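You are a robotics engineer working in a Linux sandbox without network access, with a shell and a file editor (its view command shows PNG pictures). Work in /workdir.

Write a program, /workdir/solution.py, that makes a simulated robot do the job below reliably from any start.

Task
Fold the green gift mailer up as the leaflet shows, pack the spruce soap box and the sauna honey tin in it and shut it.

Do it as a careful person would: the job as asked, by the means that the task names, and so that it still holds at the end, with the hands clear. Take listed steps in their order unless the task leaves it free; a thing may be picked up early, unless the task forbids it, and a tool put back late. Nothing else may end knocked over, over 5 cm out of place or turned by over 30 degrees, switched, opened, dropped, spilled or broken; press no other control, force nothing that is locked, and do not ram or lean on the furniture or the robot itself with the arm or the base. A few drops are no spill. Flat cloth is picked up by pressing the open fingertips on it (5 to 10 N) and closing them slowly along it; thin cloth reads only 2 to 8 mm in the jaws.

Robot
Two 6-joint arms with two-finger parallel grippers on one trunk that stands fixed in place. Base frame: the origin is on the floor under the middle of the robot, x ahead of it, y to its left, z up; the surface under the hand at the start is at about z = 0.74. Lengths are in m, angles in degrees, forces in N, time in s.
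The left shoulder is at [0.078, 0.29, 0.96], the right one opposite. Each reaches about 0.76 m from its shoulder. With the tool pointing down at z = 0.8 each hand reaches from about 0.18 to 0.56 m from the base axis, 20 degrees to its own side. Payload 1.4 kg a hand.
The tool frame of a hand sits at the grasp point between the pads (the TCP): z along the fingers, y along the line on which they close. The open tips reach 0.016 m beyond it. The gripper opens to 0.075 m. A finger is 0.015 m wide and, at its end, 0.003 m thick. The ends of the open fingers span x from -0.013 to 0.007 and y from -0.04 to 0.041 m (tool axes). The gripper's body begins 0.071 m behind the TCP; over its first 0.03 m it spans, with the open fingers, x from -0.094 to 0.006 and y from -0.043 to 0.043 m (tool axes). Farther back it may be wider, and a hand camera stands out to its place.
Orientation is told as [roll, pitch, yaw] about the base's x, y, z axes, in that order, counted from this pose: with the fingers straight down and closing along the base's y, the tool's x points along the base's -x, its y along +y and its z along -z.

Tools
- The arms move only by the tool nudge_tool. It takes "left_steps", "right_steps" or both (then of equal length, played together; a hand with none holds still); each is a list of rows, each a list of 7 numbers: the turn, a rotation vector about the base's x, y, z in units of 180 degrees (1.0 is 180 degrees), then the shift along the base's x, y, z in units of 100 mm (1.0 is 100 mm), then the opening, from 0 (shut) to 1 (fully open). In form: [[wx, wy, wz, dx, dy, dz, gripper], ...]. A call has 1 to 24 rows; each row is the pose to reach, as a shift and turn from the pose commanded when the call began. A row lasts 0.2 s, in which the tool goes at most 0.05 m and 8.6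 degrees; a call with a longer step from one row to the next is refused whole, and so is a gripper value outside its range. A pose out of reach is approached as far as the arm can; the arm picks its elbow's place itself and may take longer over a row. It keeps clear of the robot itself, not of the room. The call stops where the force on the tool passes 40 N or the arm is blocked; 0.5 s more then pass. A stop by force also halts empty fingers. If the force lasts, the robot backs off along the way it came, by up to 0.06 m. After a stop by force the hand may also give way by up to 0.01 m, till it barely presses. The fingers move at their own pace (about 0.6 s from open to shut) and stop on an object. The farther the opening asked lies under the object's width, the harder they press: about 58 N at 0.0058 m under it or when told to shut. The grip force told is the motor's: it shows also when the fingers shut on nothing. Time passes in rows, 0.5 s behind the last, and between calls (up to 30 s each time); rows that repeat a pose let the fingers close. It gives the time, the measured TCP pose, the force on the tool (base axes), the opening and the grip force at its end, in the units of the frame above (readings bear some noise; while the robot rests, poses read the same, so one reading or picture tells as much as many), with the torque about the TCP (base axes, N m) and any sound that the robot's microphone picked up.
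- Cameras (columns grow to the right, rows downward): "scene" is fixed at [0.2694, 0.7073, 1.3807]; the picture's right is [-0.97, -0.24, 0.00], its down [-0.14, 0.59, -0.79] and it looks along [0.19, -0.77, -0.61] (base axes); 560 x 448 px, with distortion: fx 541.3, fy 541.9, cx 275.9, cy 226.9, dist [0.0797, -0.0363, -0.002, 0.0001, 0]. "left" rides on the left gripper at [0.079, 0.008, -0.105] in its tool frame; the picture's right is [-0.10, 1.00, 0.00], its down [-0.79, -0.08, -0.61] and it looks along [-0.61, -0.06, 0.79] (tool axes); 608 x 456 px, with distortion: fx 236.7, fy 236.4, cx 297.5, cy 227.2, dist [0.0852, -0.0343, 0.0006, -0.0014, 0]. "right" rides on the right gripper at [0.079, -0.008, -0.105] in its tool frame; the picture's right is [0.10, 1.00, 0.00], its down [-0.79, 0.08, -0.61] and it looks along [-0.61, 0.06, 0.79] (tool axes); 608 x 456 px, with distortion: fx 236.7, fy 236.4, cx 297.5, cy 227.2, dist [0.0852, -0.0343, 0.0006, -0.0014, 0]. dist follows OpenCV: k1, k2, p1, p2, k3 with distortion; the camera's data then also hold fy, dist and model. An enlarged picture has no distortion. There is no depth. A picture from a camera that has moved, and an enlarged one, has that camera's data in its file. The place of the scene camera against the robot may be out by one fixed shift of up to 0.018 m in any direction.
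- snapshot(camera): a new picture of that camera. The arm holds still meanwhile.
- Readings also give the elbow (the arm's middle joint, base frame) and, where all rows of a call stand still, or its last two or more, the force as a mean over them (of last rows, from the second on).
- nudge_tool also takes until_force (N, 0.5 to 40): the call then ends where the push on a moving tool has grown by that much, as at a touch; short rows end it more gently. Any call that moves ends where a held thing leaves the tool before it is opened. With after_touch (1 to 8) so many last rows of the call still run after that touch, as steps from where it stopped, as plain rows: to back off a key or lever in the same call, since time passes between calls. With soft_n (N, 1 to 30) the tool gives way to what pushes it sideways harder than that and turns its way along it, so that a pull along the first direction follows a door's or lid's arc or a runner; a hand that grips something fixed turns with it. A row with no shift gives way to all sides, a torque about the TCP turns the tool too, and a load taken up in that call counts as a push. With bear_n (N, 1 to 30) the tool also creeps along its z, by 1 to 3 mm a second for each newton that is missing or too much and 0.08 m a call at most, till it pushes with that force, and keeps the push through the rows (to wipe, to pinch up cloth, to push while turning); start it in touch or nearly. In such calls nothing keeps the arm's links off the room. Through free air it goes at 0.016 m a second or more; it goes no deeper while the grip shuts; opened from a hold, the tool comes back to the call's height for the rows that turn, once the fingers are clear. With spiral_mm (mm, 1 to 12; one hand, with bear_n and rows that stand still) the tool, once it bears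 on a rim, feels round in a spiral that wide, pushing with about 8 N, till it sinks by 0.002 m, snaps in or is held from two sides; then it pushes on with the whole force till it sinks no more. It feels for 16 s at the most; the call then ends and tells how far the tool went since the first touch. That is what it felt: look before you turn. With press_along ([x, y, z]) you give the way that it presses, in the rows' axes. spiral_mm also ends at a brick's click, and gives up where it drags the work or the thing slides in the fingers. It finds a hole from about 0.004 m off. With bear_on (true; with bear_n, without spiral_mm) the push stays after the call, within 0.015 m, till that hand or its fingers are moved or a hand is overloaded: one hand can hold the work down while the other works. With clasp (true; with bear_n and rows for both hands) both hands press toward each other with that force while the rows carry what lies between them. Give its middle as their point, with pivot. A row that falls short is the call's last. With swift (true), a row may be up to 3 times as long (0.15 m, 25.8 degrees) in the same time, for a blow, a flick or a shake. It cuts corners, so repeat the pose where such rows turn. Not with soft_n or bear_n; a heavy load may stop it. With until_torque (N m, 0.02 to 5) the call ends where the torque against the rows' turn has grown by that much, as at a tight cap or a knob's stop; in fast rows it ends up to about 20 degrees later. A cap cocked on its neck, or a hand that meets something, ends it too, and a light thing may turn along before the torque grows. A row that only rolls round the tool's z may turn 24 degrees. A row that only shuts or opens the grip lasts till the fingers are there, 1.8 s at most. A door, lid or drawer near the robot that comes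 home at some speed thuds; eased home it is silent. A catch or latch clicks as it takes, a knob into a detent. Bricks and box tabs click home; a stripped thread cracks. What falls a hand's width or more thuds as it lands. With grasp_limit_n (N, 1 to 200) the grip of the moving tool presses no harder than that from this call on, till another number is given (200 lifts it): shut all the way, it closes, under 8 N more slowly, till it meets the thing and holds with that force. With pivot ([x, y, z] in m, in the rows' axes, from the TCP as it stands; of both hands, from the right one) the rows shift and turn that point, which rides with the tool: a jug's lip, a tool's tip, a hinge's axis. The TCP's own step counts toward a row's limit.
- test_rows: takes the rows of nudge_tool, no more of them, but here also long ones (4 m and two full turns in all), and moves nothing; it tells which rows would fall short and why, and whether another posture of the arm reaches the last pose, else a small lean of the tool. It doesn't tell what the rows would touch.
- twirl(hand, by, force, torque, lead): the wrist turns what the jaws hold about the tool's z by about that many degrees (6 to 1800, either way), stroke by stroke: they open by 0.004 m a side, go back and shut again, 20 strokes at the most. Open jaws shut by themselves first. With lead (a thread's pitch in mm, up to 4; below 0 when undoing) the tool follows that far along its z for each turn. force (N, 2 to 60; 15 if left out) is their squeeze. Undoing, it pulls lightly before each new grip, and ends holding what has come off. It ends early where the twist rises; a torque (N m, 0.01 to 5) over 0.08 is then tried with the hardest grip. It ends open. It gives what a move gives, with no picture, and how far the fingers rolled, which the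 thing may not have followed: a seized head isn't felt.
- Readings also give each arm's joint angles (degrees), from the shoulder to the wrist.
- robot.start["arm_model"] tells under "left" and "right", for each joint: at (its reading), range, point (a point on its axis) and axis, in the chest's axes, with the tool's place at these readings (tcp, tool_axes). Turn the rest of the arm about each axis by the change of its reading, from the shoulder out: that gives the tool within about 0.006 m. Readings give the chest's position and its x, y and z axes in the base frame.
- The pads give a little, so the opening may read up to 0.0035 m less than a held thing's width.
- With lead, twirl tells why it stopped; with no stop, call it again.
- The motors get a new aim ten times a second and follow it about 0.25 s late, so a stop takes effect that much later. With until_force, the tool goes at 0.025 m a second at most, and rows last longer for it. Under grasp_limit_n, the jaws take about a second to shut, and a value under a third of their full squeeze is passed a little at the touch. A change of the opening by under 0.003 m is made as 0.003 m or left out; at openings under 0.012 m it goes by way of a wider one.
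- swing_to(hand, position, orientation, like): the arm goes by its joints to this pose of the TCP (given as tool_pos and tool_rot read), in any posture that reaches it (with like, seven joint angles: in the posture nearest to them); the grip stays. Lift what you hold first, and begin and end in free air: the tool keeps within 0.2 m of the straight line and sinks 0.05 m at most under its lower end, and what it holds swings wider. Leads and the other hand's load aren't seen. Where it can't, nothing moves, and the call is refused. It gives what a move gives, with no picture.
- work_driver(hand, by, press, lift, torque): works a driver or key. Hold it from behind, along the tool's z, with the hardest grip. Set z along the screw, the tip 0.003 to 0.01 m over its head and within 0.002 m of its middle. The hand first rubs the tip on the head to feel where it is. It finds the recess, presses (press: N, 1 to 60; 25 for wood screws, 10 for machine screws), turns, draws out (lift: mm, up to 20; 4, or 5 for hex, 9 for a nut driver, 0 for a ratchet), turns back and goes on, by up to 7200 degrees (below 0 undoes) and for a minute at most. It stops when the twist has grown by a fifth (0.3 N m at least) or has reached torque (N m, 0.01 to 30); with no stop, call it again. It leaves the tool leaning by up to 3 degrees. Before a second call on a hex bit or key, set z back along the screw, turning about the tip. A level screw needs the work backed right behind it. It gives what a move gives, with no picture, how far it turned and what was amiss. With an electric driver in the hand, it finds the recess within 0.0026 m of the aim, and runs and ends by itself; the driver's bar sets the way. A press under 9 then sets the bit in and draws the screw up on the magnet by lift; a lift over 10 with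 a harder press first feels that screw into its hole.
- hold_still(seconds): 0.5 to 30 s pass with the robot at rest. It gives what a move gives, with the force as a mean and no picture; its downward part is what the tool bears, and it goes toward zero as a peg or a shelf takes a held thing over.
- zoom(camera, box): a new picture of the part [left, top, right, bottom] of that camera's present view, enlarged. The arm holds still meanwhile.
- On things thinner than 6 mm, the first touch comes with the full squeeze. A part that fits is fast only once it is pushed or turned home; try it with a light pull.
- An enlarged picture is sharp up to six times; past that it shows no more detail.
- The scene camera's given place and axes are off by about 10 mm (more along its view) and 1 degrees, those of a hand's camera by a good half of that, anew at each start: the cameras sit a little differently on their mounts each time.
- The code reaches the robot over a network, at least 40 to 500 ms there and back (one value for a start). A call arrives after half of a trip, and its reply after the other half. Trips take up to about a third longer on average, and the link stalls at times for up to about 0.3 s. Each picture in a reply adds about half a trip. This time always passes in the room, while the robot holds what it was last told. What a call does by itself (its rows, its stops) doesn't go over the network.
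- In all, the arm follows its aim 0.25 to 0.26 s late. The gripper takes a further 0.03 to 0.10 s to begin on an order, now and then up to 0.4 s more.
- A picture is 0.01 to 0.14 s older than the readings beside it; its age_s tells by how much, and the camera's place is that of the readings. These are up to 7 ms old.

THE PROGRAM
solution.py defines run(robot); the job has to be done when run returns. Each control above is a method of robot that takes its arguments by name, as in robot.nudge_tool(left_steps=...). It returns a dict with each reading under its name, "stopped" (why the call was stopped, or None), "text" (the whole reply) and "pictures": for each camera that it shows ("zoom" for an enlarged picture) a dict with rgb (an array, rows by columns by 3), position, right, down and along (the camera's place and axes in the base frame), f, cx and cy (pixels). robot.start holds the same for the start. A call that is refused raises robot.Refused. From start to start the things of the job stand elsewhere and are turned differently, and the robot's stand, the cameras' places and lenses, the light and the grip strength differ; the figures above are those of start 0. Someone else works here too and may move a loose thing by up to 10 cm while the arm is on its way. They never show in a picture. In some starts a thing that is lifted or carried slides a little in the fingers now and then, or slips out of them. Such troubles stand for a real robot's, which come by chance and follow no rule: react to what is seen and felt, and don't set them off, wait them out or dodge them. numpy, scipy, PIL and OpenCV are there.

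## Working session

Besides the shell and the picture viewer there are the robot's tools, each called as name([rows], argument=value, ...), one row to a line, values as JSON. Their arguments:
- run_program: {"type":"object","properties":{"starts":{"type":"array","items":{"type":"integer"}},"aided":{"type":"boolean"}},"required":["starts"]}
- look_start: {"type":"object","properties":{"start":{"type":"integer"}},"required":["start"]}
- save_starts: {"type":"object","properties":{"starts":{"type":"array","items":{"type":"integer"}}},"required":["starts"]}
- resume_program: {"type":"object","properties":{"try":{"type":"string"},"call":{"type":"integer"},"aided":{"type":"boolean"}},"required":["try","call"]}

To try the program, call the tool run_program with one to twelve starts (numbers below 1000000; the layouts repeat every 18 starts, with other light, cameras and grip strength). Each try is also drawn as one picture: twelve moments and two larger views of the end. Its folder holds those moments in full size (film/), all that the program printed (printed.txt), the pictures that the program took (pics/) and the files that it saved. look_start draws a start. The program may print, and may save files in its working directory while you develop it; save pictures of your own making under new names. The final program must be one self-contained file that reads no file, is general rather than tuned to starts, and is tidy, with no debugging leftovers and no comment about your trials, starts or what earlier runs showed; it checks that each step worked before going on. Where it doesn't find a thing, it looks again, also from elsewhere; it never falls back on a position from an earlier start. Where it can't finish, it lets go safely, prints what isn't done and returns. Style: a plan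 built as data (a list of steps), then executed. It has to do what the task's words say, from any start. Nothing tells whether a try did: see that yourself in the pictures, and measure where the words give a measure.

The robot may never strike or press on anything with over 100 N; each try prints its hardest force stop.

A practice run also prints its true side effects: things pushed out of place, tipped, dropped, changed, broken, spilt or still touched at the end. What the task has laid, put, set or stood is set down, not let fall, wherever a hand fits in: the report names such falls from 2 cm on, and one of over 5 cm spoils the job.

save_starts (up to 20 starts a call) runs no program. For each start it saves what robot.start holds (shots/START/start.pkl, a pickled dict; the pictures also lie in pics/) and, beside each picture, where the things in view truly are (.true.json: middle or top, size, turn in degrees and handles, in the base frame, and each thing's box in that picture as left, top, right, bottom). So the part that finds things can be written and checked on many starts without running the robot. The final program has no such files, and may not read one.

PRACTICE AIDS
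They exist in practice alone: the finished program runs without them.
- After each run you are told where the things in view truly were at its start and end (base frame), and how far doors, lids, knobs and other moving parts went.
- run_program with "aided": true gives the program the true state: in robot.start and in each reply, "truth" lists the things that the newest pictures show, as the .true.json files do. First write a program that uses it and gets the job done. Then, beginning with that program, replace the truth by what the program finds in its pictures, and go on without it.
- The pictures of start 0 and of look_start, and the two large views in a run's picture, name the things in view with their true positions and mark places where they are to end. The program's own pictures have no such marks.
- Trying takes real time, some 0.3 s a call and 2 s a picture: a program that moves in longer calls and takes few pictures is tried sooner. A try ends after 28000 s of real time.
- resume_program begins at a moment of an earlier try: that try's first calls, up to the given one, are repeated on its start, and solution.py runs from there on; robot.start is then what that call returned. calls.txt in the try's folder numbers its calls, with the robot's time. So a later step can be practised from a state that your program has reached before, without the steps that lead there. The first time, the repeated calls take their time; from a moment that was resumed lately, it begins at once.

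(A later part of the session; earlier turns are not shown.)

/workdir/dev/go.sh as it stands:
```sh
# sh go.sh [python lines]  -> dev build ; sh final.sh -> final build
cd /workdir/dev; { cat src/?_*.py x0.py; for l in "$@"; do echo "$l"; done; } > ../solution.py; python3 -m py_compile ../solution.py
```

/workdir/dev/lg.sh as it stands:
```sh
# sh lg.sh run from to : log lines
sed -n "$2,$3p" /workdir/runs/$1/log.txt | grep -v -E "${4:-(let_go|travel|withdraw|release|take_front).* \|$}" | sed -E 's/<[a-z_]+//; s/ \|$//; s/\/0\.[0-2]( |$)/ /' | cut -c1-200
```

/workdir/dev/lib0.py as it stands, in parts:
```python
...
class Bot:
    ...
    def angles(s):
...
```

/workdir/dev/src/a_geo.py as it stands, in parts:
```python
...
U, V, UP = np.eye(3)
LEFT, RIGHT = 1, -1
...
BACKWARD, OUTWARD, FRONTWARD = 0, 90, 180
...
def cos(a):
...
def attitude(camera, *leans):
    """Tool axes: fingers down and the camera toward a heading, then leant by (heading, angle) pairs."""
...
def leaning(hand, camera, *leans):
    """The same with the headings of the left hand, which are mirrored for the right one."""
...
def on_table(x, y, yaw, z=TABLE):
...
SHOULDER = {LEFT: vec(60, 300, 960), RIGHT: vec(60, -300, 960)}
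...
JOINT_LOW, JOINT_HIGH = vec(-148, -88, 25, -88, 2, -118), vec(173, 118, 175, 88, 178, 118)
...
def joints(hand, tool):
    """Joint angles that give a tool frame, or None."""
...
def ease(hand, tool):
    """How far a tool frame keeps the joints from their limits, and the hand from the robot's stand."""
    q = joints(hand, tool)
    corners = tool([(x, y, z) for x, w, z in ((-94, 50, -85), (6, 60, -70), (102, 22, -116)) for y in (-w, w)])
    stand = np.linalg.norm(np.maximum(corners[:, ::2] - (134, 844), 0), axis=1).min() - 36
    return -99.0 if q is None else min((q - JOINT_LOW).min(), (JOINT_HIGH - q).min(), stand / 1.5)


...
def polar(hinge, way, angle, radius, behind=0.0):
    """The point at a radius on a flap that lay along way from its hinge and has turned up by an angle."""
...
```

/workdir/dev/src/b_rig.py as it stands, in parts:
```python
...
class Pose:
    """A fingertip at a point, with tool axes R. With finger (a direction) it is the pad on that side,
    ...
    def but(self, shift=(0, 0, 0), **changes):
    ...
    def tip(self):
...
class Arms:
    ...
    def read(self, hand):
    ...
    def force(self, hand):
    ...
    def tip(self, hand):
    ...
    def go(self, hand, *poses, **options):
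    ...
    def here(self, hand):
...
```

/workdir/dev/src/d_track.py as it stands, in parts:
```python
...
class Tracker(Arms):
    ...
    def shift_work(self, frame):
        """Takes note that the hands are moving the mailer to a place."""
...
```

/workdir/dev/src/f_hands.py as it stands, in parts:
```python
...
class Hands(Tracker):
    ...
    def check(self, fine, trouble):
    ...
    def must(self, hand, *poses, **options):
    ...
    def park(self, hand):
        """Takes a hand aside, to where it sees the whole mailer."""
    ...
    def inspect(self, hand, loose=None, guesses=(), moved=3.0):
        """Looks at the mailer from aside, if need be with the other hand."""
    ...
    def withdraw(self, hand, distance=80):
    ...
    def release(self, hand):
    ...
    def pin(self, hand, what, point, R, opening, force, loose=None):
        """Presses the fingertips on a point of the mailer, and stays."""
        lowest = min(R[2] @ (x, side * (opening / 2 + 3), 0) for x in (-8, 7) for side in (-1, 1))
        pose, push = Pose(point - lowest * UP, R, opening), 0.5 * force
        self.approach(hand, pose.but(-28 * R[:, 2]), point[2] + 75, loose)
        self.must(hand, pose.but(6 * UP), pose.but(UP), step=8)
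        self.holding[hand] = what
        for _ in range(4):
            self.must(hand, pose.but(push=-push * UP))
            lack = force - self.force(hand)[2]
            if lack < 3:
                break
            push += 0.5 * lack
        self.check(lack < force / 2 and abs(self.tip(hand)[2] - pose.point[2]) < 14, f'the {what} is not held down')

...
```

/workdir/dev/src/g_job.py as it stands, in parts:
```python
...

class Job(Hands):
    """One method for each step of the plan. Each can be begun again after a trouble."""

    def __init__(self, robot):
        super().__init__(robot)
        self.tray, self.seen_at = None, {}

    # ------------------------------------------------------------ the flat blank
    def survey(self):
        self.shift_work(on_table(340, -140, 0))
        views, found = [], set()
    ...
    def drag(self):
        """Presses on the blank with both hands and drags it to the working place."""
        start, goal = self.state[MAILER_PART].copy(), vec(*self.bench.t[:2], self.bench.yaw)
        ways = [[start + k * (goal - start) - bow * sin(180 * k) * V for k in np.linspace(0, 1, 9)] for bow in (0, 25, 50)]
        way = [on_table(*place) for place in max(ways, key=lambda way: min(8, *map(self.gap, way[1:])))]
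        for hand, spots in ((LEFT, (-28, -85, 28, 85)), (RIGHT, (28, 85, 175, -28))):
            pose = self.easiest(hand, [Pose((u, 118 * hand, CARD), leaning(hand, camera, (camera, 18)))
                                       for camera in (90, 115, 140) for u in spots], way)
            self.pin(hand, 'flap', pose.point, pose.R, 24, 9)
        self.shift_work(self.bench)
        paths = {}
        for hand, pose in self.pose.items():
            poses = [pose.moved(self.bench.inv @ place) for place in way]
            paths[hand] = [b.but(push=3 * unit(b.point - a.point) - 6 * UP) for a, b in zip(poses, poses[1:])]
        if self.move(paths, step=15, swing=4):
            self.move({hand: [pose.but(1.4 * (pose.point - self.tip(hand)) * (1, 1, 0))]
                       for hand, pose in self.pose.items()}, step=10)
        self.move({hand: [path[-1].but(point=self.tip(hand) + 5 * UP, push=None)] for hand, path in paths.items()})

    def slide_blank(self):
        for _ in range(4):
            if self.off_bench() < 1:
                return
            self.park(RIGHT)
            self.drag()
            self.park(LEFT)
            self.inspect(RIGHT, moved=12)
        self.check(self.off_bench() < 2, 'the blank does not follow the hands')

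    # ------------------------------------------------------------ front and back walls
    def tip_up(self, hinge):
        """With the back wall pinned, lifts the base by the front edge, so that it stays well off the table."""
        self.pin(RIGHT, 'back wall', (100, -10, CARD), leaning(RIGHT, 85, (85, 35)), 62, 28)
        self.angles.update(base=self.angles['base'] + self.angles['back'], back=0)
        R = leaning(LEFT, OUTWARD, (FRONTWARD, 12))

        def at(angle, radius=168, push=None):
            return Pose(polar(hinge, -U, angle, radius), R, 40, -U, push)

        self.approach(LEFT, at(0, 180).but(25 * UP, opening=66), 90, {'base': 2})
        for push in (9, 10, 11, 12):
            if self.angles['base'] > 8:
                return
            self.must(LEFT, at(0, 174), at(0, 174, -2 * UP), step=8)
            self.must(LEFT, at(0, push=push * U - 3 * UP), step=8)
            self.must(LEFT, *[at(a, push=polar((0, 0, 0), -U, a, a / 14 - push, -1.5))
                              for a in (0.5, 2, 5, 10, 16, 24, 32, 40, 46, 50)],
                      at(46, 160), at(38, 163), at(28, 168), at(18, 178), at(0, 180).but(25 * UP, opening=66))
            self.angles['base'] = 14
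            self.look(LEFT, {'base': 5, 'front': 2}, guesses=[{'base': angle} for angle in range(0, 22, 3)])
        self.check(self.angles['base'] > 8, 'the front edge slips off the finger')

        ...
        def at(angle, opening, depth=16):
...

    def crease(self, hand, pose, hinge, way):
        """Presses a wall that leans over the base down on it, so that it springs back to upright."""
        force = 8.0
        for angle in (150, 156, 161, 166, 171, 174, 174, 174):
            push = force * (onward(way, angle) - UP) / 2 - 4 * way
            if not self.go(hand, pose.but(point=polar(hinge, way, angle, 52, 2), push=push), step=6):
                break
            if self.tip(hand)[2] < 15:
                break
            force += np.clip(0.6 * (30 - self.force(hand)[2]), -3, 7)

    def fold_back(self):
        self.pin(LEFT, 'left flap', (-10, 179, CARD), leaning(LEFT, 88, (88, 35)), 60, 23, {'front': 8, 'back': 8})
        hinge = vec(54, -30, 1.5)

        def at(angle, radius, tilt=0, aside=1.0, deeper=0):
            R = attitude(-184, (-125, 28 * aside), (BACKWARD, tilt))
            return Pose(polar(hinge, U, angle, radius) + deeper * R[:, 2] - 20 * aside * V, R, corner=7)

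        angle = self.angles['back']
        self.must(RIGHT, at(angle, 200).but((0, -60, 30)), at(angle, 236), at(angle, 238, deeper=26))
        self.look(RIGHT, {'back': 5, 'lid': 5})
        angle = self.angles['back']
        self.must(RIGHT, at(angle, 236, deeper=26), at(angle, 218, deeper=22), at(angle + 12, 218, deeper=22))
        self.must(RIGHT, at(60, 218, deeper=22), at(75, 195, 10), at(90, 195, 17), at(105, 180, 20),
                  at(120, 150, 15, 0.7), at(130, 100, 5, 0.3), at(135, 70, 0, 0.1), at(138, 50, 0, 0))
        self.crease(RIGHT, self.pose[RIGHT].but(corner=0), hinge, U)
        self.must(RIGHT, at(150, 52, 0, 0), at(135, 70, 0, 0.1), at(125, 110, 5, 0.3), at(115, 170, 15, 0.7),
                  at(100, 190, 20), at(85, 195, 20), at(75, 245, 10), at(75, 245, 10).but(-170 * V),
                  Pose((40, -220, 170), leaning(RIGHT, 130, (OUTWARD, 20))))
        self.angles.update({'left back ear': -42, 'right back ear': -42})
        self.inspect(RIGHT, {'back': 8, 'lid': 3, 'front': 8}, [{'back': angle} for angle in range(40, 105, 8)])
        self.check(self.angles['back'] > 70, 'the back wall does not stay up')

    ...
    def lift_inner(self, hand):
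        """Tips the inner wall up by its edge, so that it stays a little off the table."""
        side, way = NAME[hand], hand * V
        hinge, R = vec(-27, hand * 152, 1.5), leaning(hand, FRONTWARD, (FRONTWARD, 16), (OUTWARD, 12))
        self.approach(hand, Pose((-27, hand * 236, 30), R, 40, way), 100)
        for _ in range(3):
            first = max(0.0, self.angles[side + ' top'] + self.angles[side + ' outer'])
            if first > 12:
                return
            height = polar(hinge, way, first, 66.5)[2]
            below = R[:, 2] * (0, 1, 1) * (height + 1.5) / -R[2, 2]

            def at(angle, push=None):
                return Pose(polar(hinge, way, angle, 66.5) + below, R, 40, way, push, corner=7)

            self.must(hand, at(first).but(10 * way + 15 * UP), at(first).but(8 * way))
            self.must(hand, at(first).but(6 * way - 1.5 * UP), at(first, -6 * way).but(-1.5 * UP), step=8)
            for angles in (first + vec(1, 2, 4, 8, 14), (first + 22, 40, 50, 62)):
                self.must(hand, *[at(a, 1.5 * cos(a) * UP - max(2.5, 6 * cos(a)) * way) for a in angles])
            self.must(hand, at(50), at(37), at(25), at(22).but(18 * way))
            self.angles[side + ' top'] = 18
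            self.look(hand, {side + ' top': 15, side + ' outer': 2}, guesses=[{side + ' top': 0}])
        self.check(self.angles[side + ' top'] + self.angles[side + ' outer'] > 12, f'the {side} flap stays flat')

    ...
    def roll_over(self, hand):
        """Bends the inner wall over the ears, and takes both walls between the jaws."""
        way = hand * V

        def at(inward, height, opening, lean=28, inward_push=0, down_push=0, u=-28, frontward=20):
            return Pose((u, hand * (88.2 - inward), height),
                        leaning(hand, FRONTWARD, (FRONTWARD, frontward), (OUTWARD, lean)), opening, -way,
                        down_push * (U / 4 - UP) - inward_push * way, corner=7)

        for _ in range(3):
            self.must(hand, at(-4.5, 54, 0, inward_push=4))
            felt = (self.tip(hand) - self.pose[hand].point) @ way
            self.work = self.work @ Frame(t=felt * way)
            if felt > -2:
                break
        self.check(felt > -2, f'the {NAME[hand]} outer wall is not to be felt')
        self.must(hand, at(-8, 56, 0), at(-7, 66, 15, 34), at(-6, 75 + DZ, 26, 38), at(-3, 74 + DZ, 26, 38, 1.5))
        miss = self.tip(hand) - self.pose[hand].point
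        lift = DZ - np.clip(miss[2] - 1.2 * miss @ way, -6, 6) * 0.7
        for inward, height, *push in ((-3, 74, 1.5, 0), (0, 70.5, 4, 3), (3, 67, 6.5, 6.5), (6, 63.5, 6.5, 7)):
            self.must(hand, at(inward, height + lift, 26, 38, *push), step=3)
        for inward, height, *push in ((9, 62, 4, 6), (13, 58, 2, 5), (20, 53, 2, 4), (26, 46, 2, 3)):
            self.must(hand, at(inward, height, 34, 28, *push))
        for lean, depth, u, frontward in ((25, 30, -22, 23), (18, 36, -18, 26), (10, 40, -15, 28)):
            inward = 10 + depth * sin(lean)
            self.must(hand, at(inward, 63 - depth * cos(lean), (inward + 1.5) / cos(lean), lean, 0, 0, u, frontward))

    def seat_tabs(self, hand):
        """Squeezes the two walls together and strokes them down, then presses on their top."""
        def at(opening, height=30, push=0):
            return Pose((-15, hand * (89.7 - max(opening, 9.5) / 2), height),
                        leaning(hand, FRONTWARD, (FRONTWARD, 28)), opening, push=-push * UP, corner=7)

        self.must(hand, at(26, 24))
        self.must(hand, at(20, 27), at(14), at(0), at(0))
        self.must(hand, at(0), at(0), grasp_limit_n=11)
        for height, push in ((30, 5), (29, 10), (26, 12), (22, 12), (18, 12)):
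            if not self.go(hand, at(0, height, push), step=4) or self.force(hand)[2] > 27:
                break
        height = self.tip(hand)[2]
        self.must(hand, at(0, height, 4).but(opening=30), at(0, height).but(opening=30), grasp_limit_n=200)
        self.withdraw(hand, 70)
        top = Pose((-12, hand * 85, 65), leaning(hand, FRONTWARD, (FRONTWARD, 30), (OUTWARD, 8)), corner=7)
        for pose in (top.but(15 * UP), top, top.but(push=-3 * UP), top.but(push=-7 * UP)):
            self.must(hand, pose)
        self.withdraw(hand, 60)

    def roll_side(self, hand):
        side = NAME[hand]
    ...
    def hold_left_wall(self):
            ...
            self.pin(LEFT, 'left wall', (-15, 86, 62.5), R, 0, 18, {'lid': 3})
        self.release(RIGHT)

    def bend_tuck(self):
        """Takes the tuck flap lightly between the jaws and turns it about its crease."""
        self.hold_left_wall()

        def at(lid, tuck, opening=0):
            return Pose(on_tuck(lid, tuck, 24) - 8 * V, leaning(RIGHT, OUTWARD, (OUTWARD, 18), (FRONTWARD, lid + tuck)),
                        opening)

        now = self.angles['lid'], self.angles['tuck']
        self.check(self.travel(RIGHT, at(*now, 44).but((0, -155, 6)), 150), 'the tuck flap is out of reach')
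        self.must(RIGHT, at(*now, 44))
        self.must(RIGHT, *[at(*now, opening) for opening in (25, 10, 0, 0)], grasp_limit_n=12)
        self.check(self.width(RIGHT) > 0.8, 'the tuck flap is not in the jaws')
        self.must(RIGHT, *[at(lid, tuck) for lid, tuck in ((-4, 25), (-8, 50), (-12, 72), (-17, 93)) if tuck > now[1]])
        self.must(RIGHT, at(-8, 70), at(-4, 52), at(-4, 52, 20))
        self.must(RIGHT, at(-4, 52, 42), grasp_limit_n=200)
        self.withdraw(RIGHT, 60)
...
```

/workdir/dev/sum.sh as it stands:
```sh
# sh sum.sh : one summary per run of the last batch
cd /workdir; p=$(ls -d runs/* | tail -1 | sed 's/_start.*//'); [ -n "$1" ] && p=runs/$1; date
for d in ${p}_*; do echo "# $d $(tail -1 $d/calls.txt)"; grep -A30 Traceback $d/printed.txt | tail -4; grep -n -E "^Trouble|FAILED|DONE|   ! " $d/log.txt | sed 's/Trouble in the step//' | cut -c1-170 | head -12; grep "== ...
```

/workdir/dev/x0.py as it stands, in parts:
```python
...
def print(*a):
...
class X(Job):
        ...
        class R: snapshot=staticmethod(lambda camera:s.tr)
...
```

```bash
cd /workdir/dev; python3 - <<'E'
s=open('src/g_job.py').read()
def rep(a,b,new,s):
    i=s.index(a); j=s.index(b,i); return s[:i]+new+s[j:]
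s=rep("        for push in (9, 10, 11, 12):","            self.angles['base'] = 14",'''        for _ in range(3):
            if self.angles['base'] > 5:
                return
            self.must(LEFT, at(0, 174), at(0, 174, -2 * UP), step=8)
            self.lift_edge(LEFT, at, -U, (0.5, 2, 4, 7, 11, 16, 24, 32, 40, 46, 50, 52),
                           at(46, 160), at(38, 163), at(28, 168), at(18, 178), at(0, 180).but(25 * UP, opening=66))
''',s)
s=s.replace("self.check(self.angles['base'] > 8, 'the front edge","self.check(self.angles['base'] > 5, 'the front edge")
s=s.replace('''    def tip_up(self, hinge):''','''    def lift_edge(self, hand, at, way, angles, *after):
        """Pushes a pad against the edge of a flap that lies on the table, and lifts it through angles by friction."""
        first = at(0)
        self.must(hand, first.but(push=-5.5 * way - 6 * UP), step=8)
        self.must(hand, first.but(push=-5.5 * way - 3 * UP), first.but(push=-5.5 * way),
                  *[at(a).but(push=polar((0, 0, 0), way, a, a / 25 - 5.5, -1.2)) for a in angles], *after)

    def tip_up(self, hinge):''')
s=rep("        self.park(RIGHT)\n        self.must(LEFT, *[Pose(polar(hinge, -U, a, 108)","    def crease(",'''        self.release(RIGHT)
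        self.shift_work(self.bench)
        self.must(LEFT, *[Pose(polar(hinge, -U, a, 108) + 36 * UP, attitude(OUTWARD, (FRONTWARD, lean), (OUTWARD, 16)))
                          .but(-12 * cos(a) * U) for a, lean in ((50, 12), (25, 5), (10, 0), (0, 0))])
        self.angles.update(base=0, front=88, back=26)
        self.holding[LEFT] = 'front wall'
        self.inspect(RIGHT, {'front': 5, 'back': 10}, moved=10)
        self.shift_work(self.bench)
        pose = self.here(LEFT)
        self.must(LEFT, *[pose.but((-u, 0, z), opening=opening) for u, z, opening in (
            (6, -1, 6), (13, -3, 12), (20, -6, 18), (26, -9, 26), (34, -4, 44), (40, 10, 50), (46, 60, 50))])
        self.holding[LEFT] = None
        bent = self.angles['back']
        self.inspect(RIGHT, {'front': 6, 'back': 4, 'base': 4},
                     [{'front': 44, 'base': k * bent, 'back': bent - k * bent} for k in np.linspace(0, 1, 5)], 6)
        self.check(self.angles['front'] > 20 and bent > 10, 'the walls have not come up')

''',s)
s=s.replace("""        self.shift_work(self.bench)
        pose = self.here(LEFT)""","""        pose = self.here(LEFT)""")
s=s.replace("60, 23, {'front': 8, 'back': 8})","60, 23, WALLS)")
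s=s.replace("self.inspect(RIGHT, {'front': 6, 'back': 4, 'base': 4},\n                     [","self.inspect(RIGHT, WALLS,\n                     [")
s=s.replace("\n\nclass Job(Hands):","WALLS = {'front': 6, 'back': 5, 'base': 4}\n\n\nclass Job(Hands):")
s=rep("            def at(angle, push=None):\n                return Pose(polar(hinge, way, angle, 66.5)","            self.angles[side + ' top'] = 18",'''            def at(angle):
                return Pose(polar(hinge, way, first + angle, 66.5) + below, R, 40, way, corner=7)

            self.must(hand, at(0).but(10 * way + 15 * UP), at(0).but(8 * way))
            self.lift_edge(hand, at, way, (1, 2, 4, 8, 14, 22, 31, 40, 50, 60), at(50), at(37), at(25), at(22).but(18 * way))
''',s)
s=s.replace("(height + 1.5) / -R[2, 2]","(height + 0.5) / -R[2, 2]")
s=rep("        self.must(hand, at(-8, 56, 0), at(-7, 66, 15, 34)","        for lean, depth, u, frontward in",'''        self.must(hand, at(-8, 56, 0), at(-7, 66, 15, 34), at(-6, 74, 26, 38), at(-3, 73, 26, 38, 1.5))
        lift = -0.7 * np.clip((self.tip(hand) - self.pose[hand].point) @ (UP - 1.2 * way), -6, 6)
        for inward, height, *push in ((0, 69.5, 4, 3), (3, 66, 6.5, 6.5), (6, 62.5, 6.5, 7)):
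            self.must(hand, at(inward, height + lift, 26, 38, *push), step=3)
        for inward, height, *push in ((9, 60, 3, 6), (13, 57, 2, 5), (20, 53, 2, 4), (26, 46, 2, 3)):
            self.must(hand, at(inward, height + lift / 2, 34, 28, *push))
''',s)
s=rep("        for height, push in ((30, 5), (29, 10)","    def roll_side",'''        for height, push in ((30, 5), (29, 10), (26, 12), (22, 12), (18, 12)):
            if not self.go(hand, at(0, height, push), step=4) or self.force(hand)[2] > 27 or self.clicks > 1:
                break
        height = self.tip(hand)[2]
        self.must(hand, at(0, height, 4).but(opening=30), at(0, height).but(opening=30), grasp_limit_n=200)
        self.withdraw(hand, 70)

''',s)
open('src/g_job.py','w').write(s)
s=open('src/f_hands.py').read()
s=s.replace("""        self.holding[hand] = what
        for _""","""        self.holding[hand] = what
        if 'flap' in what:
            self.angles.update(base=0, back=self.angles['back'] + self.angles['base'])
        for _""")
open('src/f_hands.py','w').write(s)
E
cat > t3.py <<'E'
exec(open('src/a_geo.py').read()+open('src/b_rig.py').read())
np.set_printoptions(precision=0,suppress=True)
for u in (-20,-14,20):
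    T=on_table(319,-107,-31)@Pose((u,-180,135),leaning(-1,125,(OUTWARD,20)),70).tool
    print(T([(x, y, z) for x, w, z in ((-94, 50, -85), (6, 60, -70), (102, 22, -116)) for y in (-w, w)]).ravel(),ease(-1,T),joints(-1,T))
E
python3 t3.py; grep -h "robot's body" ../runs/*/log.txt | wc -l
```

```text
[ 296. -291.  986.  254. -202. 1006.  214. -331.  942.  163. -225.  966.
  105. -346.  966.   86. -307.  975.] 29.06063163824777 [  4. -28. 146.  50.  74. -18.]
[ 301. -294.  986.  259. -205. 1006.  219. -335.  942.  168. -228.  966.
  110. -349.  966.   91. -311.  975.] 29.84815944176043 [  3. -26. 145.  50.  74. -19.]
[ 330. -311.  986.  288. -223. 1006.  248. -352.  942.  197. -246.  966.
  139. -367.  966.  120. -328.  975.] 34.85058933538315 [ -3. -18. 140.  48.  72. -25.]
35
```

```bash
cd /workdir/dev; python3 - <<'E'
s=open('src/a_geo.py').read()
s=s.replace("""    return -99.0 if q is None else min((q - JOINT_LOW).min(), (JOINT_HIGH - q).min(), stand / 1.5)""","""    shoulder = np.linalg.norm((corners - SHOULDER[hand])[:, :2], axis=1).min() - 45
    return -99.0 if q is None else min((q - JOINT_LOW).min(), (JOINT_HIGH - q).min(), min(stand, shoulder) / 1.5)""").replace("the hand from the robot's stand.","the hand from the robot's body.")
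open('src/a_geo.py','w').write(s)
s=open('src/g_job.py').read()
s=s.replace("-12 * cos(a) * U","-7 * cos(a) * U")
open('src/g_job.py','w').write(s)
E
python3 dry.py 376 -105 -22 | grep -E "^[234] "; python3 dry.py 400 -105 -13 | grep -E "^1[01] "; python3 dry.py 393 -200 -13 | grep -E "^1[01] "; sh go.sh
```

```text
10 stand_outer:1140<roll_side:1192 tL=18
10 stand_outer:1141<roll_side:1192 tL=27
10 stand_outer:1140<roll_side:1192 tL=19
10 stand_outer:1141<roll_side:1192 tL=25
```

run_program(starts=[0,1,8,12], aided=true)

```text
start 0: the program ran to its end; ended at 629 s after 457 calls; force stops 0; side effects: none; picture: runs/075_start0/film.png
truly, at the start (base frame, m): green gift mailer middle [0.276, -0.104, 0.741], turned -76.0 degrees; spruce soap box middle [0.388, 0.231, 0.753], turned 119.0 degrees; green gift mailer inside top [0.28, -0.103, 0.743], turned -76.0 degrees; sauna honey tin middle [0.304, 0.191, 0.753], turned 109.0 degrees; green gift mailer back wall middle [0.358, -0.084, 0.741], turned to -0.0 degrees (shut 90.0, open 0.0); green gift mailer right back ear middle [0.383, -0.19, 0.741], turned to 0.0 degrees (shut 90.0, open 0.0); green gift mailer left back ear middle [0.331, 0.021, 0.741], turned to 0.0 degrees (shut 90.0, open 0.0); small order tray middle [0.348, 0.212, 0.745], turned 115.0 degrees; green gift mailer lid middle [0.439, -0.064, 0.741], turned to -0.0 degrees (shut 90.0, open 0.0); green gift mailer right outer wall middle [0.304, -0.22, 0.741], turned to -0.0 degrees (shut 90.0, open 0.0); green gift mailer front wall middle [0.194, -0.124, 0.741], turned to 0.0 degrees (shut 90.0, open 0.0); green gift mailer left outer wall middle [0.248, 0.011, 0.741], turned to -0.0 degrees (shut 90.0, open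 0.0); green gift mailer left inner wall middle [0.232, 0.076, 0.741], turned to 0.0 degrees (shut 90.0, open 0.0); green gift mailer left wall top middle [0.24, 0.044, 0.741], turned to 0.0 degrees (shut 90.0, open 0.0); green gift mailer right lid wing middle [0.463, -0.161, 0.741], turned to 0.0 degrees (shut 90.0, open 0.0); green gift mailer right wall top middle [0.313, -0.253, 0.741], turned to 0.0 degrees (shut 90.0, open 0.0)
truly, at the end (base frame, m): green gift mailer middle [0.41, -0.104, 0.741], turned -100.0 degrees; spruce soap box middle [0.41, -0.132, 0.752], turned 172.0 degrees; green gift mailer inside top [0.414, -0.105, 0.743], turned -100.0 degrees; sauna honey tin middle [0.414, -0.065, 0.752], turned 152.0 degrees; green gift mailer left lid wing middle [0.462, -0.024, 0.856], turned to 62.1 degrees (shut 90.0, open 0.0); green gift mailer left wall top middle [0.425, -0.02, 0.803], turned to 80.3 degrees (shut 90.0, open 0.0); green gift mailer right lid wing middle [0.431, -0.186, 0.856], turned to 88.8 degrees (shut 90.0, open 0.0); green gift mailer left front ear middle [0.395, -0.015, 0.771], turned to 89.5 degrees (shut 90.0, open 0.0); green gift mailer left outer wall middle [0.426, -0.017, 0.772], turned to 89.6 degrees (shut 90.0, open 0.0); green gift mailer right wall top middle [0.395, -0.188, 0.803], turned to 79.6 degrees (shut 90.0, open 0.0); green gift mailer left inner wall middle [0.424, -0.024, 0.774], turned to 98.9 degrees (shut 90.0, open 0.0); green gift mailer right outer wall middle [0.395, -0.191, 0.772], turned to 89.6 degrees (shut 90.0, open 0.0); green gift mailer right inner wall middle [0.396, -0.184, 0.774], turned to 99.6 degrees (shut 90.0, open 0.0); green gift mailer lid middle [0.466, -0.114, 0.855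], turned to -1.4 degrees (shut 90.0, open 0.0); green gift mailer tuck flap middle [0.469, -0.114, 0.934], turned to 0.6 degrees (shut 90.0, open 0.0); green gift mailer front wall middle [0.357, -0.095, 0.772], turned to 90.0 degrees (shut 90.0, open 0.0)
truly, parts that move: green gift mailer back wall turns from 90 (shut) to 0 (open) degrees: -0 at the start, -0 to 163.4 on the way, 89.3 at the end; green gift mailer right back ear turns from 90 (shut) to 0 (open) degrees: 0 at the start, -78.1 to 166.9 on the way, 89.5 at the end; green gift mailer left back ear turns from 90 (shut) to 0 (open) degrees: 0 at the start, -78.1 to 166.7 on the way, 89.5 at the end; green gift mailer lid turns from 90 (shut) to 0 (open) degrees: -0 at the start, -14.4 to 2.8 on the way, -1.4 at the end; green gift mailer right outer wall turns from 90 (shut) to 0 (open) degrees: -0 at the start, -0 to 90.5 on the way, 89.6 at the end; green gift mailer front wall turns from 90 (shut) to 0 (open) degrees: 0 at the start, 0 to 157.7 on the way, 90 at the end; green gift mailer left outer wall turns from 90 (shut) to 0 (open) degrees: -0 at the start, -0.1 to 90.5 on the way, 89.6 at the end; green gift mailer left inner wall turns from 90 (shut) to 0 (open) degrees: 0 at the start, 0 to 112 on the way, 98.9 at the end

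start 1: the program ran to its end; ended at 650 s after 430 calls; force stops 0; side effects: none; picture: runs/075_start1/film.png
truly, at the start (base frame, m): green gift mailer middle [0.377, -0.184, 0.741], turned -67.0 degrees; spruce soap box middle [0.517, 0.135, 0.753], turned 101.0 degrees; green gift mailer inside top [0.381, -0.182, 0.743], turned -67.0 degrees; sauna honey tin middle [0.425, 0.123, 0.753], turned 91.0 degrees; green gift mailer left front ear middle [0.259, -0.116, 0.741], turned to -0.0 degrees (shut 90.0, open 0.0); green gift mailer front wall middle [0.3, -0.216, 0.741], turned to 0.0 degrees (shut 90.0, open 0.0); green gift mailer left outer wall middle [0.331, -0.074, 0.741], turned to -0.0 degrees (shut 90.0, open 0.0); green gift mailer left wall top middle [0.318, -0.043, 0.741], turned to 0.0 degrees (shut 90.0, open 0.0); green gift mailer left inner wall middle [0.305, -0.012, 0.741], turned to 0.0 degrees (shut 90.0, open 0.0); green gift mailer left back ear middle [0.412, -0.051, 0.741], turned to 0.0 degrees (shut 90.0, open 0.0); green gift mailer back wall middle [0.455, -0.151, 0.741], turned to -0.0 degrees (shut 90.0, open 0.0); water jug middle [0.485, 0.67, 0.912], turned -70.0 degrees; green gift mailer right front ear middle [0.343, -0.316, 0.741], turned to -0.0 degrees (shut 90.0, open 0.0); green gift mailer right outer wall middle [0.423, -0.294, 0.741], turned to -0.0 degrees (shut 90.0, open 0.0); green gift mailer right wall top middle [0.437, -0.325, 0.741], turned to 0.0 degrees (shut 90.0, open 0.0); green gift mailer right back ear middle [0.496, -0.252, 0.741], turned to 0.0 degrees (shut 90.0, open 0.0)
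truly, at the end (base frame, m): green gift mailer middle [0.403, -0.096, 0.741], turned -96.0 degrees; spruce soap box middle [0.404, -0.129, 0.752], turned 175.0 degrees; green gift mailer inside top [0.407, -0.097, 0.743], turned -96.0 degrees; sauna honey tin middle [0.402, -0.061, 0.752], turned 110.0 degrees; green gift mailer right lid wing middle [0.421, -0.188, 0.852], turned to 56.9 degrees (shut 90.0, open 0.0); green gift mailer left lid wing middle [0.436, -0.022, 0.852], turned to 87.8 degrees (shut 90.0, open 0.0); green gift mailer left wall top middle [0.413, -0.012, 0.803], turned to 87.1 degrees (shut 90.0, open 0.0); green gift mailer right wall top middle [0.394, -0.181, 0.803], turned to 84.6 degrees (shut 90.0, open 0.0); green gift mailer left outer wall middle [0.413, -0.008, 0.772], turned to 89.6 degrees (shut 90.0, open 0.0); green gift mailer left inner wall middle [0.412, -0.015, 0.773], turned to 93.2 degrees (shut 90.0, open 0.0); green gift mailer right outer wall middle [0.393, -0.184, 0.772], turned to 89.6 degrees (shut 90.0, open 0.0); green gift mailer right inner wall middle [0.394, -0.177, 0.773], turned to 94.7 degrees (shut 90.0, open 0.0); small order tray middle [0.473, 0.129, 0.745], turned 97.0 degrees; green gift mailer tuck flap middle [0.416, -0.098, 0.911], turned to 72.5 degrees (shut 90.0, open 0.0); green gift mailer lid middle [0.449, -0.101, 0.855], turned to 6.8 degrees (shut 90.0, open 0.0); green gift mailer front wall middle [0.349, -0.09, 0.772], turned to 89.7 degrees (shut 90.0, open 0.0)
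truly, parts that move: green gift mailer left front ear turns from 90 (shut) to 0 (open) degrees: -0 at the start, -72.4 to 170.4 on the way, 89.5 at the end; green gift mailer front wall turns from 90 (shut) to 0 (open) degrees: 0 at the start, 0 to 162.5 on the way, 89.7 at the end; green gift mailer left outer wall turns from 90 (shut) to 0 (open) degrees: -0 at the start, -0 to 90.5 on the way, 89.6 at the end; green gift mailer left wall top turns from 90 (shut) to 0 (open) degrees: 0 at the start, -0.2 to 99.4 on the way, 87.1 at the end; green gift mailer left inner wall turns from 90 (shut) to 0 (open) degrees: 0 at the start, 0 to 111.3 on the way, 93.2 at the end; green gift mailer left back ear turns from 90 (shut) to 0 (open) degrees: 0 at the start, -78.8 to 165.8 on the way, 89.5 at the end; green gift mailer back wall turns from 90 (shut) to 0 (open) degrees: -0 at the start, -0 to 163.8 on the way, 90.8 at the end; green gift mailer right front ear turns from 90 (shut) to 0 (open) degrees: -0 at the start, -72.4 to 166.3 on the way, 89.5 at the end

start 8: the program ran to its end; ended at 441 s after 366 calls; force stops 5, the hardest at 62 N; side effects: none; picture: runs/075_start8/film.png
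truly, at the start (base frame, m): green gift mailer middle [0.216, -0.218, 0.741], turned -102.0 degrees; spruce soap box middle [0.29, 0.154, 0.753], turned -40.0 degrees; green gift mailer inside top [0.22, -0.219, 0.743], turned -102.0 degrees; sauna honey tin middle [0.355, 0.221, 0.753], turned -50.0 degrees; green gift mailer lid middle [0.38, -0.254, 0.741], turned to -0.0 degrees (shut 90.0, open 0.0); green gift mailer back wall middle [0.299, -0.236, 0.741], turned to -0.0 degrees (shut 90.0, open 0.0); green gift mailer left lid wing middle [0.401, -0.157, 0.741], turned to 0.0 degrees (shut 90.0, open 0.0); small order tray middle [0.322, 0.186, 0.745], turned -44.0 degrees; green gift mailer tuck flap middle [0.457, -0.271, 0.741], turned to -0.0 degrees (shut 90.0, open 0.0); green gift mailer left back ear middle [0.32, -0.13, 0.741], turned to 0.0 degrees (shut 90.0, open 0.0); green gift mailer right lid wing middle [0.359, -0.351, 0.741], turned to 0.0 degrees (shut 90.0, open 0.0); green gift mailer right back ear middle [0.274, -0.342, 0.741], turned to 0.0 degrees (shut 90.0, open 0.0); green gift mailer left inner wall middle [0.255, -0.036, 0.741], turned to 0.0 degrees (shut 90.0, open 0.0); green gift mailer left outer wall middle [0.241, -0.102, 0.741], turned to -0.0 degrees (shut 90.0, open 0.0); green gift mailer left wall top middle [0.248, -0.069, 0.741], turned to 0.0 degrees (shut 90.0, open 0.0); green gift mailer right outer wall middle [0.191, -0.334, 0.741], turned to -0.0 degrees (shut 90.0, open 0.0)
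truly, at the end (base frame, m): green gift mailer middle [0.411, -0.09, 0.741], turned -97.0 degrees; spruce soap box middle [0.29, 0.154, 0.753], turned -40.0 degrees; green gift mailer inside top [0.415, -0.09, 0.743], turned -97.0 degrees; sauna honey tin middle [0.355, 0.221, 0.753], turned -50.0 degrees; green gift mailer right lid wing middle [0.453, -0.196, 0.855], turned to 0.6 degrees (shut 90.0, open 0.0); small order tray middle [0.322, 0.186, 0.745], turned -44.0 degrees; green gift mailer right wall top middle [0.4, -0.174, 0.803], turned to 80.0 degrees (shut 90.0, open 0.0); green gift mailer right outer wall middle [0.399, -0.178, 0.772], turned to 89.6 degrees (shut 90.0, open 0.0); green gift mailer right inner wall middle [0.4, -0.171, 0.774], turned to 99.2 degrees (shut 90.0, open 0.0); green gift mailer tuck flap middle [0.467, -0.097, 0.934], turned to 1.2 degrees (shut 90.0, open 0.0); green gift mailer lid middle [0.466, -0.097, 0.855], turned to -0.4 degrees (shut 90.0, open 0.0); green gift mailer front wall middle [0.357, -0.083, 0.772], turned to 90.3 degrees (shut 90.0, open 0.0); green gift mailer back wall middle [0.465, -0.097, 0.772], turned to 89.3 degrees (shut 90.0, open 0.0); green gift mailer left wall top middle [0.422, -0.005, 0.803], turned to 79.9 degrees (shut 90.0, open 0.0); green gift mailer left outer wall middle [0.422, -0.002, 0.772], turned to 89.6 degrees (shut 90.0, open 0.0); green gift mailer left inner wall middle [0.421, -0.009, 0.774], turned to 99.3 degrees (shut 90.0, open 0.0)
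truly, parts that move: green gift mailer lid turns from 90 (shut) to 0 (open) degrees: -0 at the start, -1.9 to 4 on the way, -0.4 at the end; green gift mailer back wall turns from 90 (shut) to 0 (open) degrees: -0 at the start, -0 to 162.3 on the way, 89.3 at the end; green gift mailer left lid wing turns from 90 (shut) to 0 (open) degrees: 0 at the start, -0.9 to 1 on the way, -0.9 at the end; green gift mailer tuck flap turns from 90 (shut) to 0 (open) degrees: -0 at the start, -0 to 1.3 on the way, 1.2 at the end; green gift mailer left back ear turns from 90 (shut) to 0 (open) degrees: 0 at the start, -71.9 to 163.3 on the way, 89.5 at the end; green gift mailer right lid wing turns from 90 (shut) to 0 (open) degrees: 0 at the start, 0 to 0.6 on the way, 0.6 at the end; green gift mailer right back ear turns from 90 (shut) to 0 (open) degrees: 0 at the start, -71.9 to 164.8 on the way, 89.5 at the end; green gift mailer left inner wall turns from 90 (shut) to 0 (open) degrees: 0 at the start, 0 to 110.3 on the way, 99.3 at the end

start 12: the program ran to its end; ended at 559 s after 393 calls; force stops 1, the hardest at 40 N; side effects: none; picture: runs/075_start12/film.png
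truly, at the start (base frame, m): green gift mailer middle [0.388, -0.031, 0.741], turned -112.0 degrees; spruce soap box middle [0.525, 0.338, 0.753], turned -114.0 degrees; green gift mailer inside top [0.392, -0.033, 0.743], turned -112.0 degrees; sauna honey tin middle [0.607, 0.294, 0.753], turned -124.0 degrees; green gift mailer left front ear middle [0.352, 0.101, 0.741], turned to -0.0 degrees (shut 90.0, open 0.0); green gift mailer left inner wall middle [0.458, 0.141, 0.741], turned to 0.0 degrees (shut 90.0, open 0.0); green gift mailer right inner wall middle [0.318, -0.204, 0.741], turned to 0.0 degrees (shut 90.0, open 0.0); green gift mailer left wall top middle [0.445, 0.11, 0.741], turned to 0.0 degrees (shut 90.0, open 0.0); green gift mailer left outer wall middle [0.433, 0.079, 0.741], turned to -0.0 degrees (shut 90.0, open 0.0); green gift mailer right wall top middle [0.33, -0.173, 0.741], turned to 0.0 degrees (shut 90.0, open 0.0); green gift mailer front wall middle [0.31, 0.0, 0.741], turned to 0.0 degrees (shut 90.0, open 0.0); green gift mailer right outer wall middle [0.343, -0.142, 0.741], turned to -0.0 degrees (shut 90.0, open 0.0); small order tray middle [0.565, 0.317, 0.745], turned -118.0 degrees; green gift mailer right back ear middle [0.424, -0.163, 0.741], turned to 0.0 degrees (shut 90.0, open 0.0); green gift mailer left back ear middle [0.506, 0.038, 0.741], turned to 0.0 degrees (shut 90.0, open 0.0); green gift mailer right front ear middle [0.27, -0.101, 0.741], turned to -0.0 degrees (shut 90.0, open 0.0)
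truly, at the end (base frame, m): green gift mailer middle [0.414, -0.101, 0.741], turned -102.0 degrees; spruce soap box middle [0.417, -0.135, 0.752], turned 167.0 degrees; green gift mailer inside top [0.418, -0.102, 0.743], turned -102.0 degrees; sauna honey tin middle [0.423, -0.065, 0.752], turned -136.0 degrees; green gift mailer left wall top middle [0.432, -0.018, 0.803], turned to 79.8 degrees (shut 90.0, open 0.0); green gift mailer right wall top middle [0.397, -0.184, 0.803], turned to 80.3 degrees (shut 90.0, open 0.0); green gift mailer left outer wall middle [0.433, -0.014, 0.772], turned to 89.6 degrees (shut 90.0, open 0.0); green gift mailer left lid wing middle [0.431, -0.025, 0.778], turned to 89.0 degrees (shut 90.0, open 0.0); green gift mailer left front ear middle [0.402, -0.011, 0.771], turned to 89.5 degrees (shut 90.0, open 0.0); green gift mailer left inner wall middle [0.431, -0.021, 0.774], turned to 99.5 degrees (shut 90.0, open 0.0); green gift mailer right outer wall middle [0.396, -0.187, 0.772], turned to 89.6 degrees (shut 90.0, open 0.0); green gift mailer right inner wall middle [0.397, -0.181, 0.774], turned to 98.9 degrees (shut 90.0, open 0.0); green gift mailer right lid wing middle [0.399, -0.177, 0.778], turned to 89.0 degrees (shut 90.0, open 0.0); green gift mailer right back ear middle [0.426, -0.19, 0.77], turned to 89.5 degrees (shut 90.0, open 0.0); green gift mailer lid middle [0.415, -0.101, 0.8], turned to 91.5 degrees (shut 90.0, open 0.0); green gift mailer tuck flap middle [0.364, -0.09, 0.771], turned to 88.1 degrees (shut 90.0, open 0.0)
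truly, parts that move: green gift mailer left front ear turns from 90 (shut) to 0 (open) degrees: -0 at the start, -56.4 to 169.2 on the way, 89.5 at the end; green gift mailer left inner wall turns from 90 (shut) to 0 (open) degrees: 0 at the start, 0 to 111.1 on the way, 99.5 at the end; green gift mailer right inner wall turns from 90 (shut) to 0 (open) degrees: 0 at the start, 0 to 104.5 on the way, 98.9 at the end; green gift mailer left wall top turns from 90 (shut) to 0 (open) degrees: 0 at the start, -0.2 to 99.4 on the way, 79.8 at the end; green gift mailer left outer wall turns from 90 (shut) to 0 (open) degrees: -0 at the start, -0.1 to 91 on the way, 89.6 at the end; green gift mailer right wall top turns from 90 (shut) to 0 (open) degrees: 0 at the start, -0.3 to 98.8 on the way, 80.3 at the end; green gift mailer front wall turns from 90 (shut) to 0 (open) degrees: 0 at the start, 0 to 158.7 on the way, 89.3 at the end; green gift mailer right outer wall turns from 90 (shut) to 0 (open) degrees: -0 at the start, -0 to 90.6 on the way, 89.6 at the end
```

```bash
cd /workdir/dev; sh sum.sh
```

```text
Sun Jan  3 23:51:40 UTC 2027
# runs/075_start0 457 629.1 s zoom
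206:   ! stopped in row 1 (left hand): the held thing left the tool; the commanded pose is now the measured one []
244: "roll the right side over its ears": the right flap stays flat.
283:   ! stopped in row 1 (right hand): the held thing left the tool; the commanded pose is now the measured one []
308:   ! stopped in row 5 (left hand): the held thing left the tool; the commanded pose is now the measured one []
310: "pack the spruce soap box": the spruce soap box has left the jaws.
393: "fold the tuck flap": the left wall is not held down.
404: "fold the tuck flap": the left wall is not held down.
415: "fold the tuck flap": the left wall is not held down.
419:FAILED 20 fold the tuck flap
== ckpt 19 call 418 t=585.2 fold the left wing of the lid | B=88 F=92 lbe=90 lfe=90 li=100 lo=90 lt=80 lw=50 L=-1 rbe=89 rfe=88 ri=101 ro=90 rt=80 rw=89 409,-104,1,-10,0
# runs/075_start1 430 649.7 s zoom
191:   ! stopped in row 2 (left hand): the held thing left the tool; the commanded pose is now the measured one []
236:   ! stopped in row 1 (right hand): the held thing left the tool; the commanded pose is now the measured one []
351: "shut the lid": the lid has not stayed shut.
373: "shut the lid": the lid has not stayed shut.
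395: "shut the lid": the lid has not stayed shut.
400:FAILED 21 shut the lid
== ckpt 20 call 360 t=541.6 fold the tuck flap | B=89 F=89 lbe=90 lfe=90 li=100 lo=90 lt=80 lw=88 L=-1 rbe=89 rfe=90 ri=100 ro=89 rt=80 rw=57 T=45 403,-96,0,-6,0
# runs/075_start12 393 558.8 s zoom
194:   ! stopped in row 1 (left hand): the held thing left the tool; the commanded pose is now the measured one []
223:   ! stopped in row 8 (right hand): the force on the tool passed its limit at 40 N (the readings are from after the stop); the commande []
225: "roll the right side over its ears": the right arm did not get through its move.
227:   ! None ["row 4 (row 4: the arm would meet the robot's body; short by 0.033 m and 1.0 degrees)"]
368:DONE
== ckpt 21 call 392 t=557.7 shut the lid | B=90 F=90 lbe=90 lfe=90 li=101 lo=90 lt=80 lw=89 L=92 rbe=89 rfe=89 ri=100 ro=90 rt=80 rw=88 T=88 416,-100,0,-11,0
# runs/075_start8 366 441.2 s zoom
64: "raise the front wall": the front edge slips off the finger.
194:   ! stopped in row 8 (left hand): the force on the tool passed its limit at 40 N (the readings are from after the stop); the commanded []
196: "roll the left side over its ears": the left arm did not get through its move.
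210:   ! stopped in row 8 (left hand): the force on the tool passed its limit at 40 N (the readings are from after the stop); the commanded []
212: "roll the left side over its ears": the left arm did not get through its move.
304:   ! stopped in row 5 (left hand): the force on the tool passed its limit at 53 N (the readings are from after the stop) (hand on the r []
306: "pack the spruce soap box": the left arm did not get through its move.
308:   ! None ["row 4 (row 4: the arm would meet the robot's body; short by 0.004 m and 0.0 degrees)"]
319:   ! stopped in row 2 (left hand): the force on the tool passed its limit at 49 N (the readings are from after the stop) (hand on the r []
321: "pack the spruce soap box": the left arm did not get through its move.
333:   ! stopped in row 2 (left hand): the force on the tool passed its limit at 62 N (the readings are from after the stop) (hand on the r []
335: "pack the spruce soap box": the left arm did not get through its move.
== ckpt 15 call 326 t=399.0 roll the right side over its ears | B=88 F=92 lbe=89 lfe=89 li=100 lo=90 lt=80 L=1 rbe=89 rfe=90 ri=100 ro=89 rt=80 411,-89,1,-7,0
```

```bash
cd /workdir/dev; sh lg.sh 075_start8 47 75; echo; sh lg.sh 075_start8 186 228 | cut -c1-140; echo; sh lg.sh 075_start12 216 224; echo; sh lg.sh 075_start0 226 262|cut -c1-120
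```

```text
50  look r 0.93 d0,-3,2 W366,-99,-25
52 pin r 100,-10,9 e0,0,1 F-1,-1,2 g63 
53 pin r 97,-14,3 e-3,-4,-4 F-1,-4,27 g63 
55  look l 0.97 d1,-1,0 W366,-98,-24 S=-0/nan
57 tip_up l -122,63,1 e-2,1,1 F-3,2,10 g40 
58 lift_edge l -118,67,2 e-4,5,2 F-9,0,13 g40/2.0
59 lift_edge l -132,63,24 e-6,1,-1 F0,0,1 g66 
60  look l 0.99 d0,-1,0 W366,-98,-25 S=0/nan F=-0/0
62 tip_up l -123,62,1 e-3,0,1 F-3,1,13 g40 
63 lift_edge l -119,65,2 e-5,3,2 F-9,-2,15 g40/3.0
64 lift_edge l -126,62,23 e0,0,-2 F-1,2,1 g66 
65  look l 0.97 d0,-1,0 W366,-98,-25 S=1/nan F=0/1
67 tip_up l -123,63,2 e-3,1,2 F0,-1,14 g40 
68 lift_edge l -120,66,2 e-6,4,2 F-10,-1,16 g41/2.5
69 lift_edge l -127,59,24 e-1,-3,-1 F-1,2,0 g66 | B=2
70  look l 1.15 d0,-1,0 W366,-97,-26 S=2/nan F=-0/0
Trouble in the step "raise the front wall": the front edge slips off the finger.
78  look r 0.93 d-3,3,-2 W367,-99,-26
80 pin r 100,-11,8 e0,-1,0 F0,1,2 g63 
81 pin r 99,-15,2 e-1,-5,-5 F1,-2,23 g63 | M(376,-95,4,-25,3)
82 pin r 96,-18,-1 e-4,-8,-8 F3,-2,27 g63 
84  look l 1.00 d1,-1,0 W368,-98,-26 S=3/nan
86 tip_up l -121,63,1 e-1,1,1 F-2,2,13 g40 

== ckpt 11 call 210 t=261.2 set the back wall square | B=90 F=91 lbe=83 lfe=89 lo=1 L=1 rbe=84 rfe=88 ro=1 412,-98,1,-13,0
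bench 400,-105,-13 tray 318,179,48
212  look l 0.85 d1,3,1 W400,-102,-14
214 lift_inner l -30,226,0 e-3,-1,1 F0,1,1 g38 
215 lift_edge l -29,220,-1 e-2,2,-1 F1,11,17 g39/3.1
216 lift_edge l -28,231,24 e-1,0,0 F0,1,1 g38 | li=15 lt=4
217  look l 0.93 d0,0,0 W401,-103,-14 lt=19/4 lo=-2/0
   ! stopped in row 8 (left hand): the force on the tool passed its limit at 40 N (the readings are from after the stop); the commanded []
219 stand_outer l -28,200,4 e-13,12,-2 F-3,0,2 g0 | li=18 lo=3 lt=6
Trouble in the step "roll the left side over its ears": the left arm did not get through its move.
221 let_go l -31,194,11 e-3,-6,7 F4,1,5 g29 | li=26 lo=8 lt=11
222 withdraw l -47,266,60 e-1,1,-4 F1,-1,-2 g30 | li=15 lt=4
223 release r -57,-42,27 e-2,-4,-2 F-1,1,2 g40 | F=89
228  look r 0.84 d1,-6,-1 W402,-100,-16 B=88/90
231 take_front r -54,-38,28 e1,0,-2 F-2,-1,3 g2/51.0 | M(414,-100,1,-16,0)
232 hold_front r -55,-40,25 e0,-2,-4 F-3,-3,26 g2/50.1
234 travel l -41,241,25 e-14,5,-5 F-1,0,1 g40 | lo=0
235  look l 0.96 d-1,2,0 W403,-102,-16
   ! stopped in row 8 (left hand): the force on the tool passed its limit at 40 N (the readings are from after the stop); the commanded []
237 stand_outer l -29,230,2 e-14,41,-3 F-4,-1,1 g0 
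Trouble in the step "roll the left side over its ears": the left arm did not get through its move.
239 let_go l -30,224,9 e-1,-5,7 F5,1,6 g29 | li=19 lt=7
240 withdraw l -40,294,61 e-2,1,-5 F0,0,-2 g30 | li=15
242 withdraw r -51,-99,91 e4,0,-3 F0,0,-2 g40 | lt=5
246  look r 0.83 d1,-1,0 W405,-103,-18 B=88/89
250 hold_front r -56,-42,25 e-1,-4,-3 F-4,-5,26 g2/50.0
253  look l 0.94 d2,1,0 W404,-104,-17
255 stand_outer l -18,191,4 e-3,2,-2 F3,2,-2 g0/38.8 | li=21 lo=4 lt=8
256 stand_outer l -16,148,5 e-1,-3,4 F4,3,-2 g0/38.5 | li=34 lo=14 lt=15
257 stand_outer l -15,140,27 e0,-2,2 F3,2,-4 g0/39.2 | li=20 lo=34 lt=9

235 hold_front l -53,33,33 e2,1,-4 F-1,1,19 g2/54.9
237  look r 0.79 d2,2,-2 W404,-102,-14
239 lift_inner r -36,-229,-1 e-9,-3,-1 F-3,-2,13 g40 
240 lift_edge r -37,-226,-2 e-10,-8,-2 F-3,-13,23 g40/3.9
241 lift_edge r -31,-235,22 e-4,-4,-2 F-1,0,3 g40 | ri=4 rt=8
242  look r 0.87 d-2,-1,0 W404,-101,-14 rt=14/8 ro=-1/0
   ! stopped in row 8 (right hand): the force on the tool passed its limit at 40 N (the readings are from after the stop); the commande []
244 stand_outer r -27,-200,5 e-12,-12,-1 F-1,1,2 g0 | ri=8 ro=3 rt=13

246  look l 0.98 d-6,-5,0 W406,-100,-12 B=88/89
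250 hold_front l -60,34,27 e-5,2,-6 F-2,4,26 g2/58.1
252  look r 0.88 d2,3,-1 W403,-102,-12
254 lift_inner r -34,-229,0 e-7,-3,1 F-1,-2,11 g40 
255 lift_edge r -35,-226,-1 e-8,-8,0 F0,-13,23 g40/3.7
256 lift_edge r -29,-233,24 e-2,-2,0 F0,1,2 g40 
257  look r 0.86 d-2,0,0 W402,-102,-11 rt=1/-1 ro=-1/1
259 lift_inner r -35,-227,0 e-8,-1,0 F-2,-2,9 g40 
260 lift_edge r -35,-225,-1 e-8,-7,-1 F-2,-13,26 g40/3.8
261 lift_edge r -30,-234,24 e-3,-2,-1 F-1,-1,1 g40 
262  look r 0.87 d-1,0,0 W402,-102,-11 rt=2/-1 ro=-2/1
264 lift_inner r -34,-228,0 e-7,-2,0 F-4,-3,12 g40 
265 lift_edge r -35,-225,-1 e-8,-7,-1 F-1,-13,25 g40/3.5
266 lift_edge r -30,-233,25 e-3,-2,0 F0,0,2 g40 
267  look r 0.85 d0,0,0 W402,-101,-11 rt=2/-1 ro=-2/1
Trouble in the step "roll the right side over its ears": the right flap stays flat.
276  look l 0.79 d-1,0,0 W403,-101,-11 B=88/89
279 take_front l -57,33,32 e-2,1,-3 F-2,1,1 g2/58.1 | M(405,-102,1,-10,0)
280 hold_front l -61,36,25 e-6,4,-7 F-3,4,26 g2/57.8
282  look r 0.87 d-1,1,0 W400,-100,-9
284 lift_inner r -34,-229,0 e-7,-3,0 F-3,-2,13 g40 
285 lift_edge r -35,-226,-1 e-8,-8,-1 F-3,-13,24 g40/3.4
286 lift_edge r -30,-233,24 e-3,-2,0 F-1,-1,2 g40 
287  look r 0.87 d0,1,0 W400,-100,-9 rt=1/-1 ro=-1/1
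289 lift_inner r -32,-227,0 e-5,-1,0 F0,0,2 g40 
290 lift_edge r -33,-224,-1 e-6,-6,-1 F-2,-13,22 g40/3.8
291 lift_edge r -30,-233,23 e-3,-2,-1 F0,0,2 g40 
```

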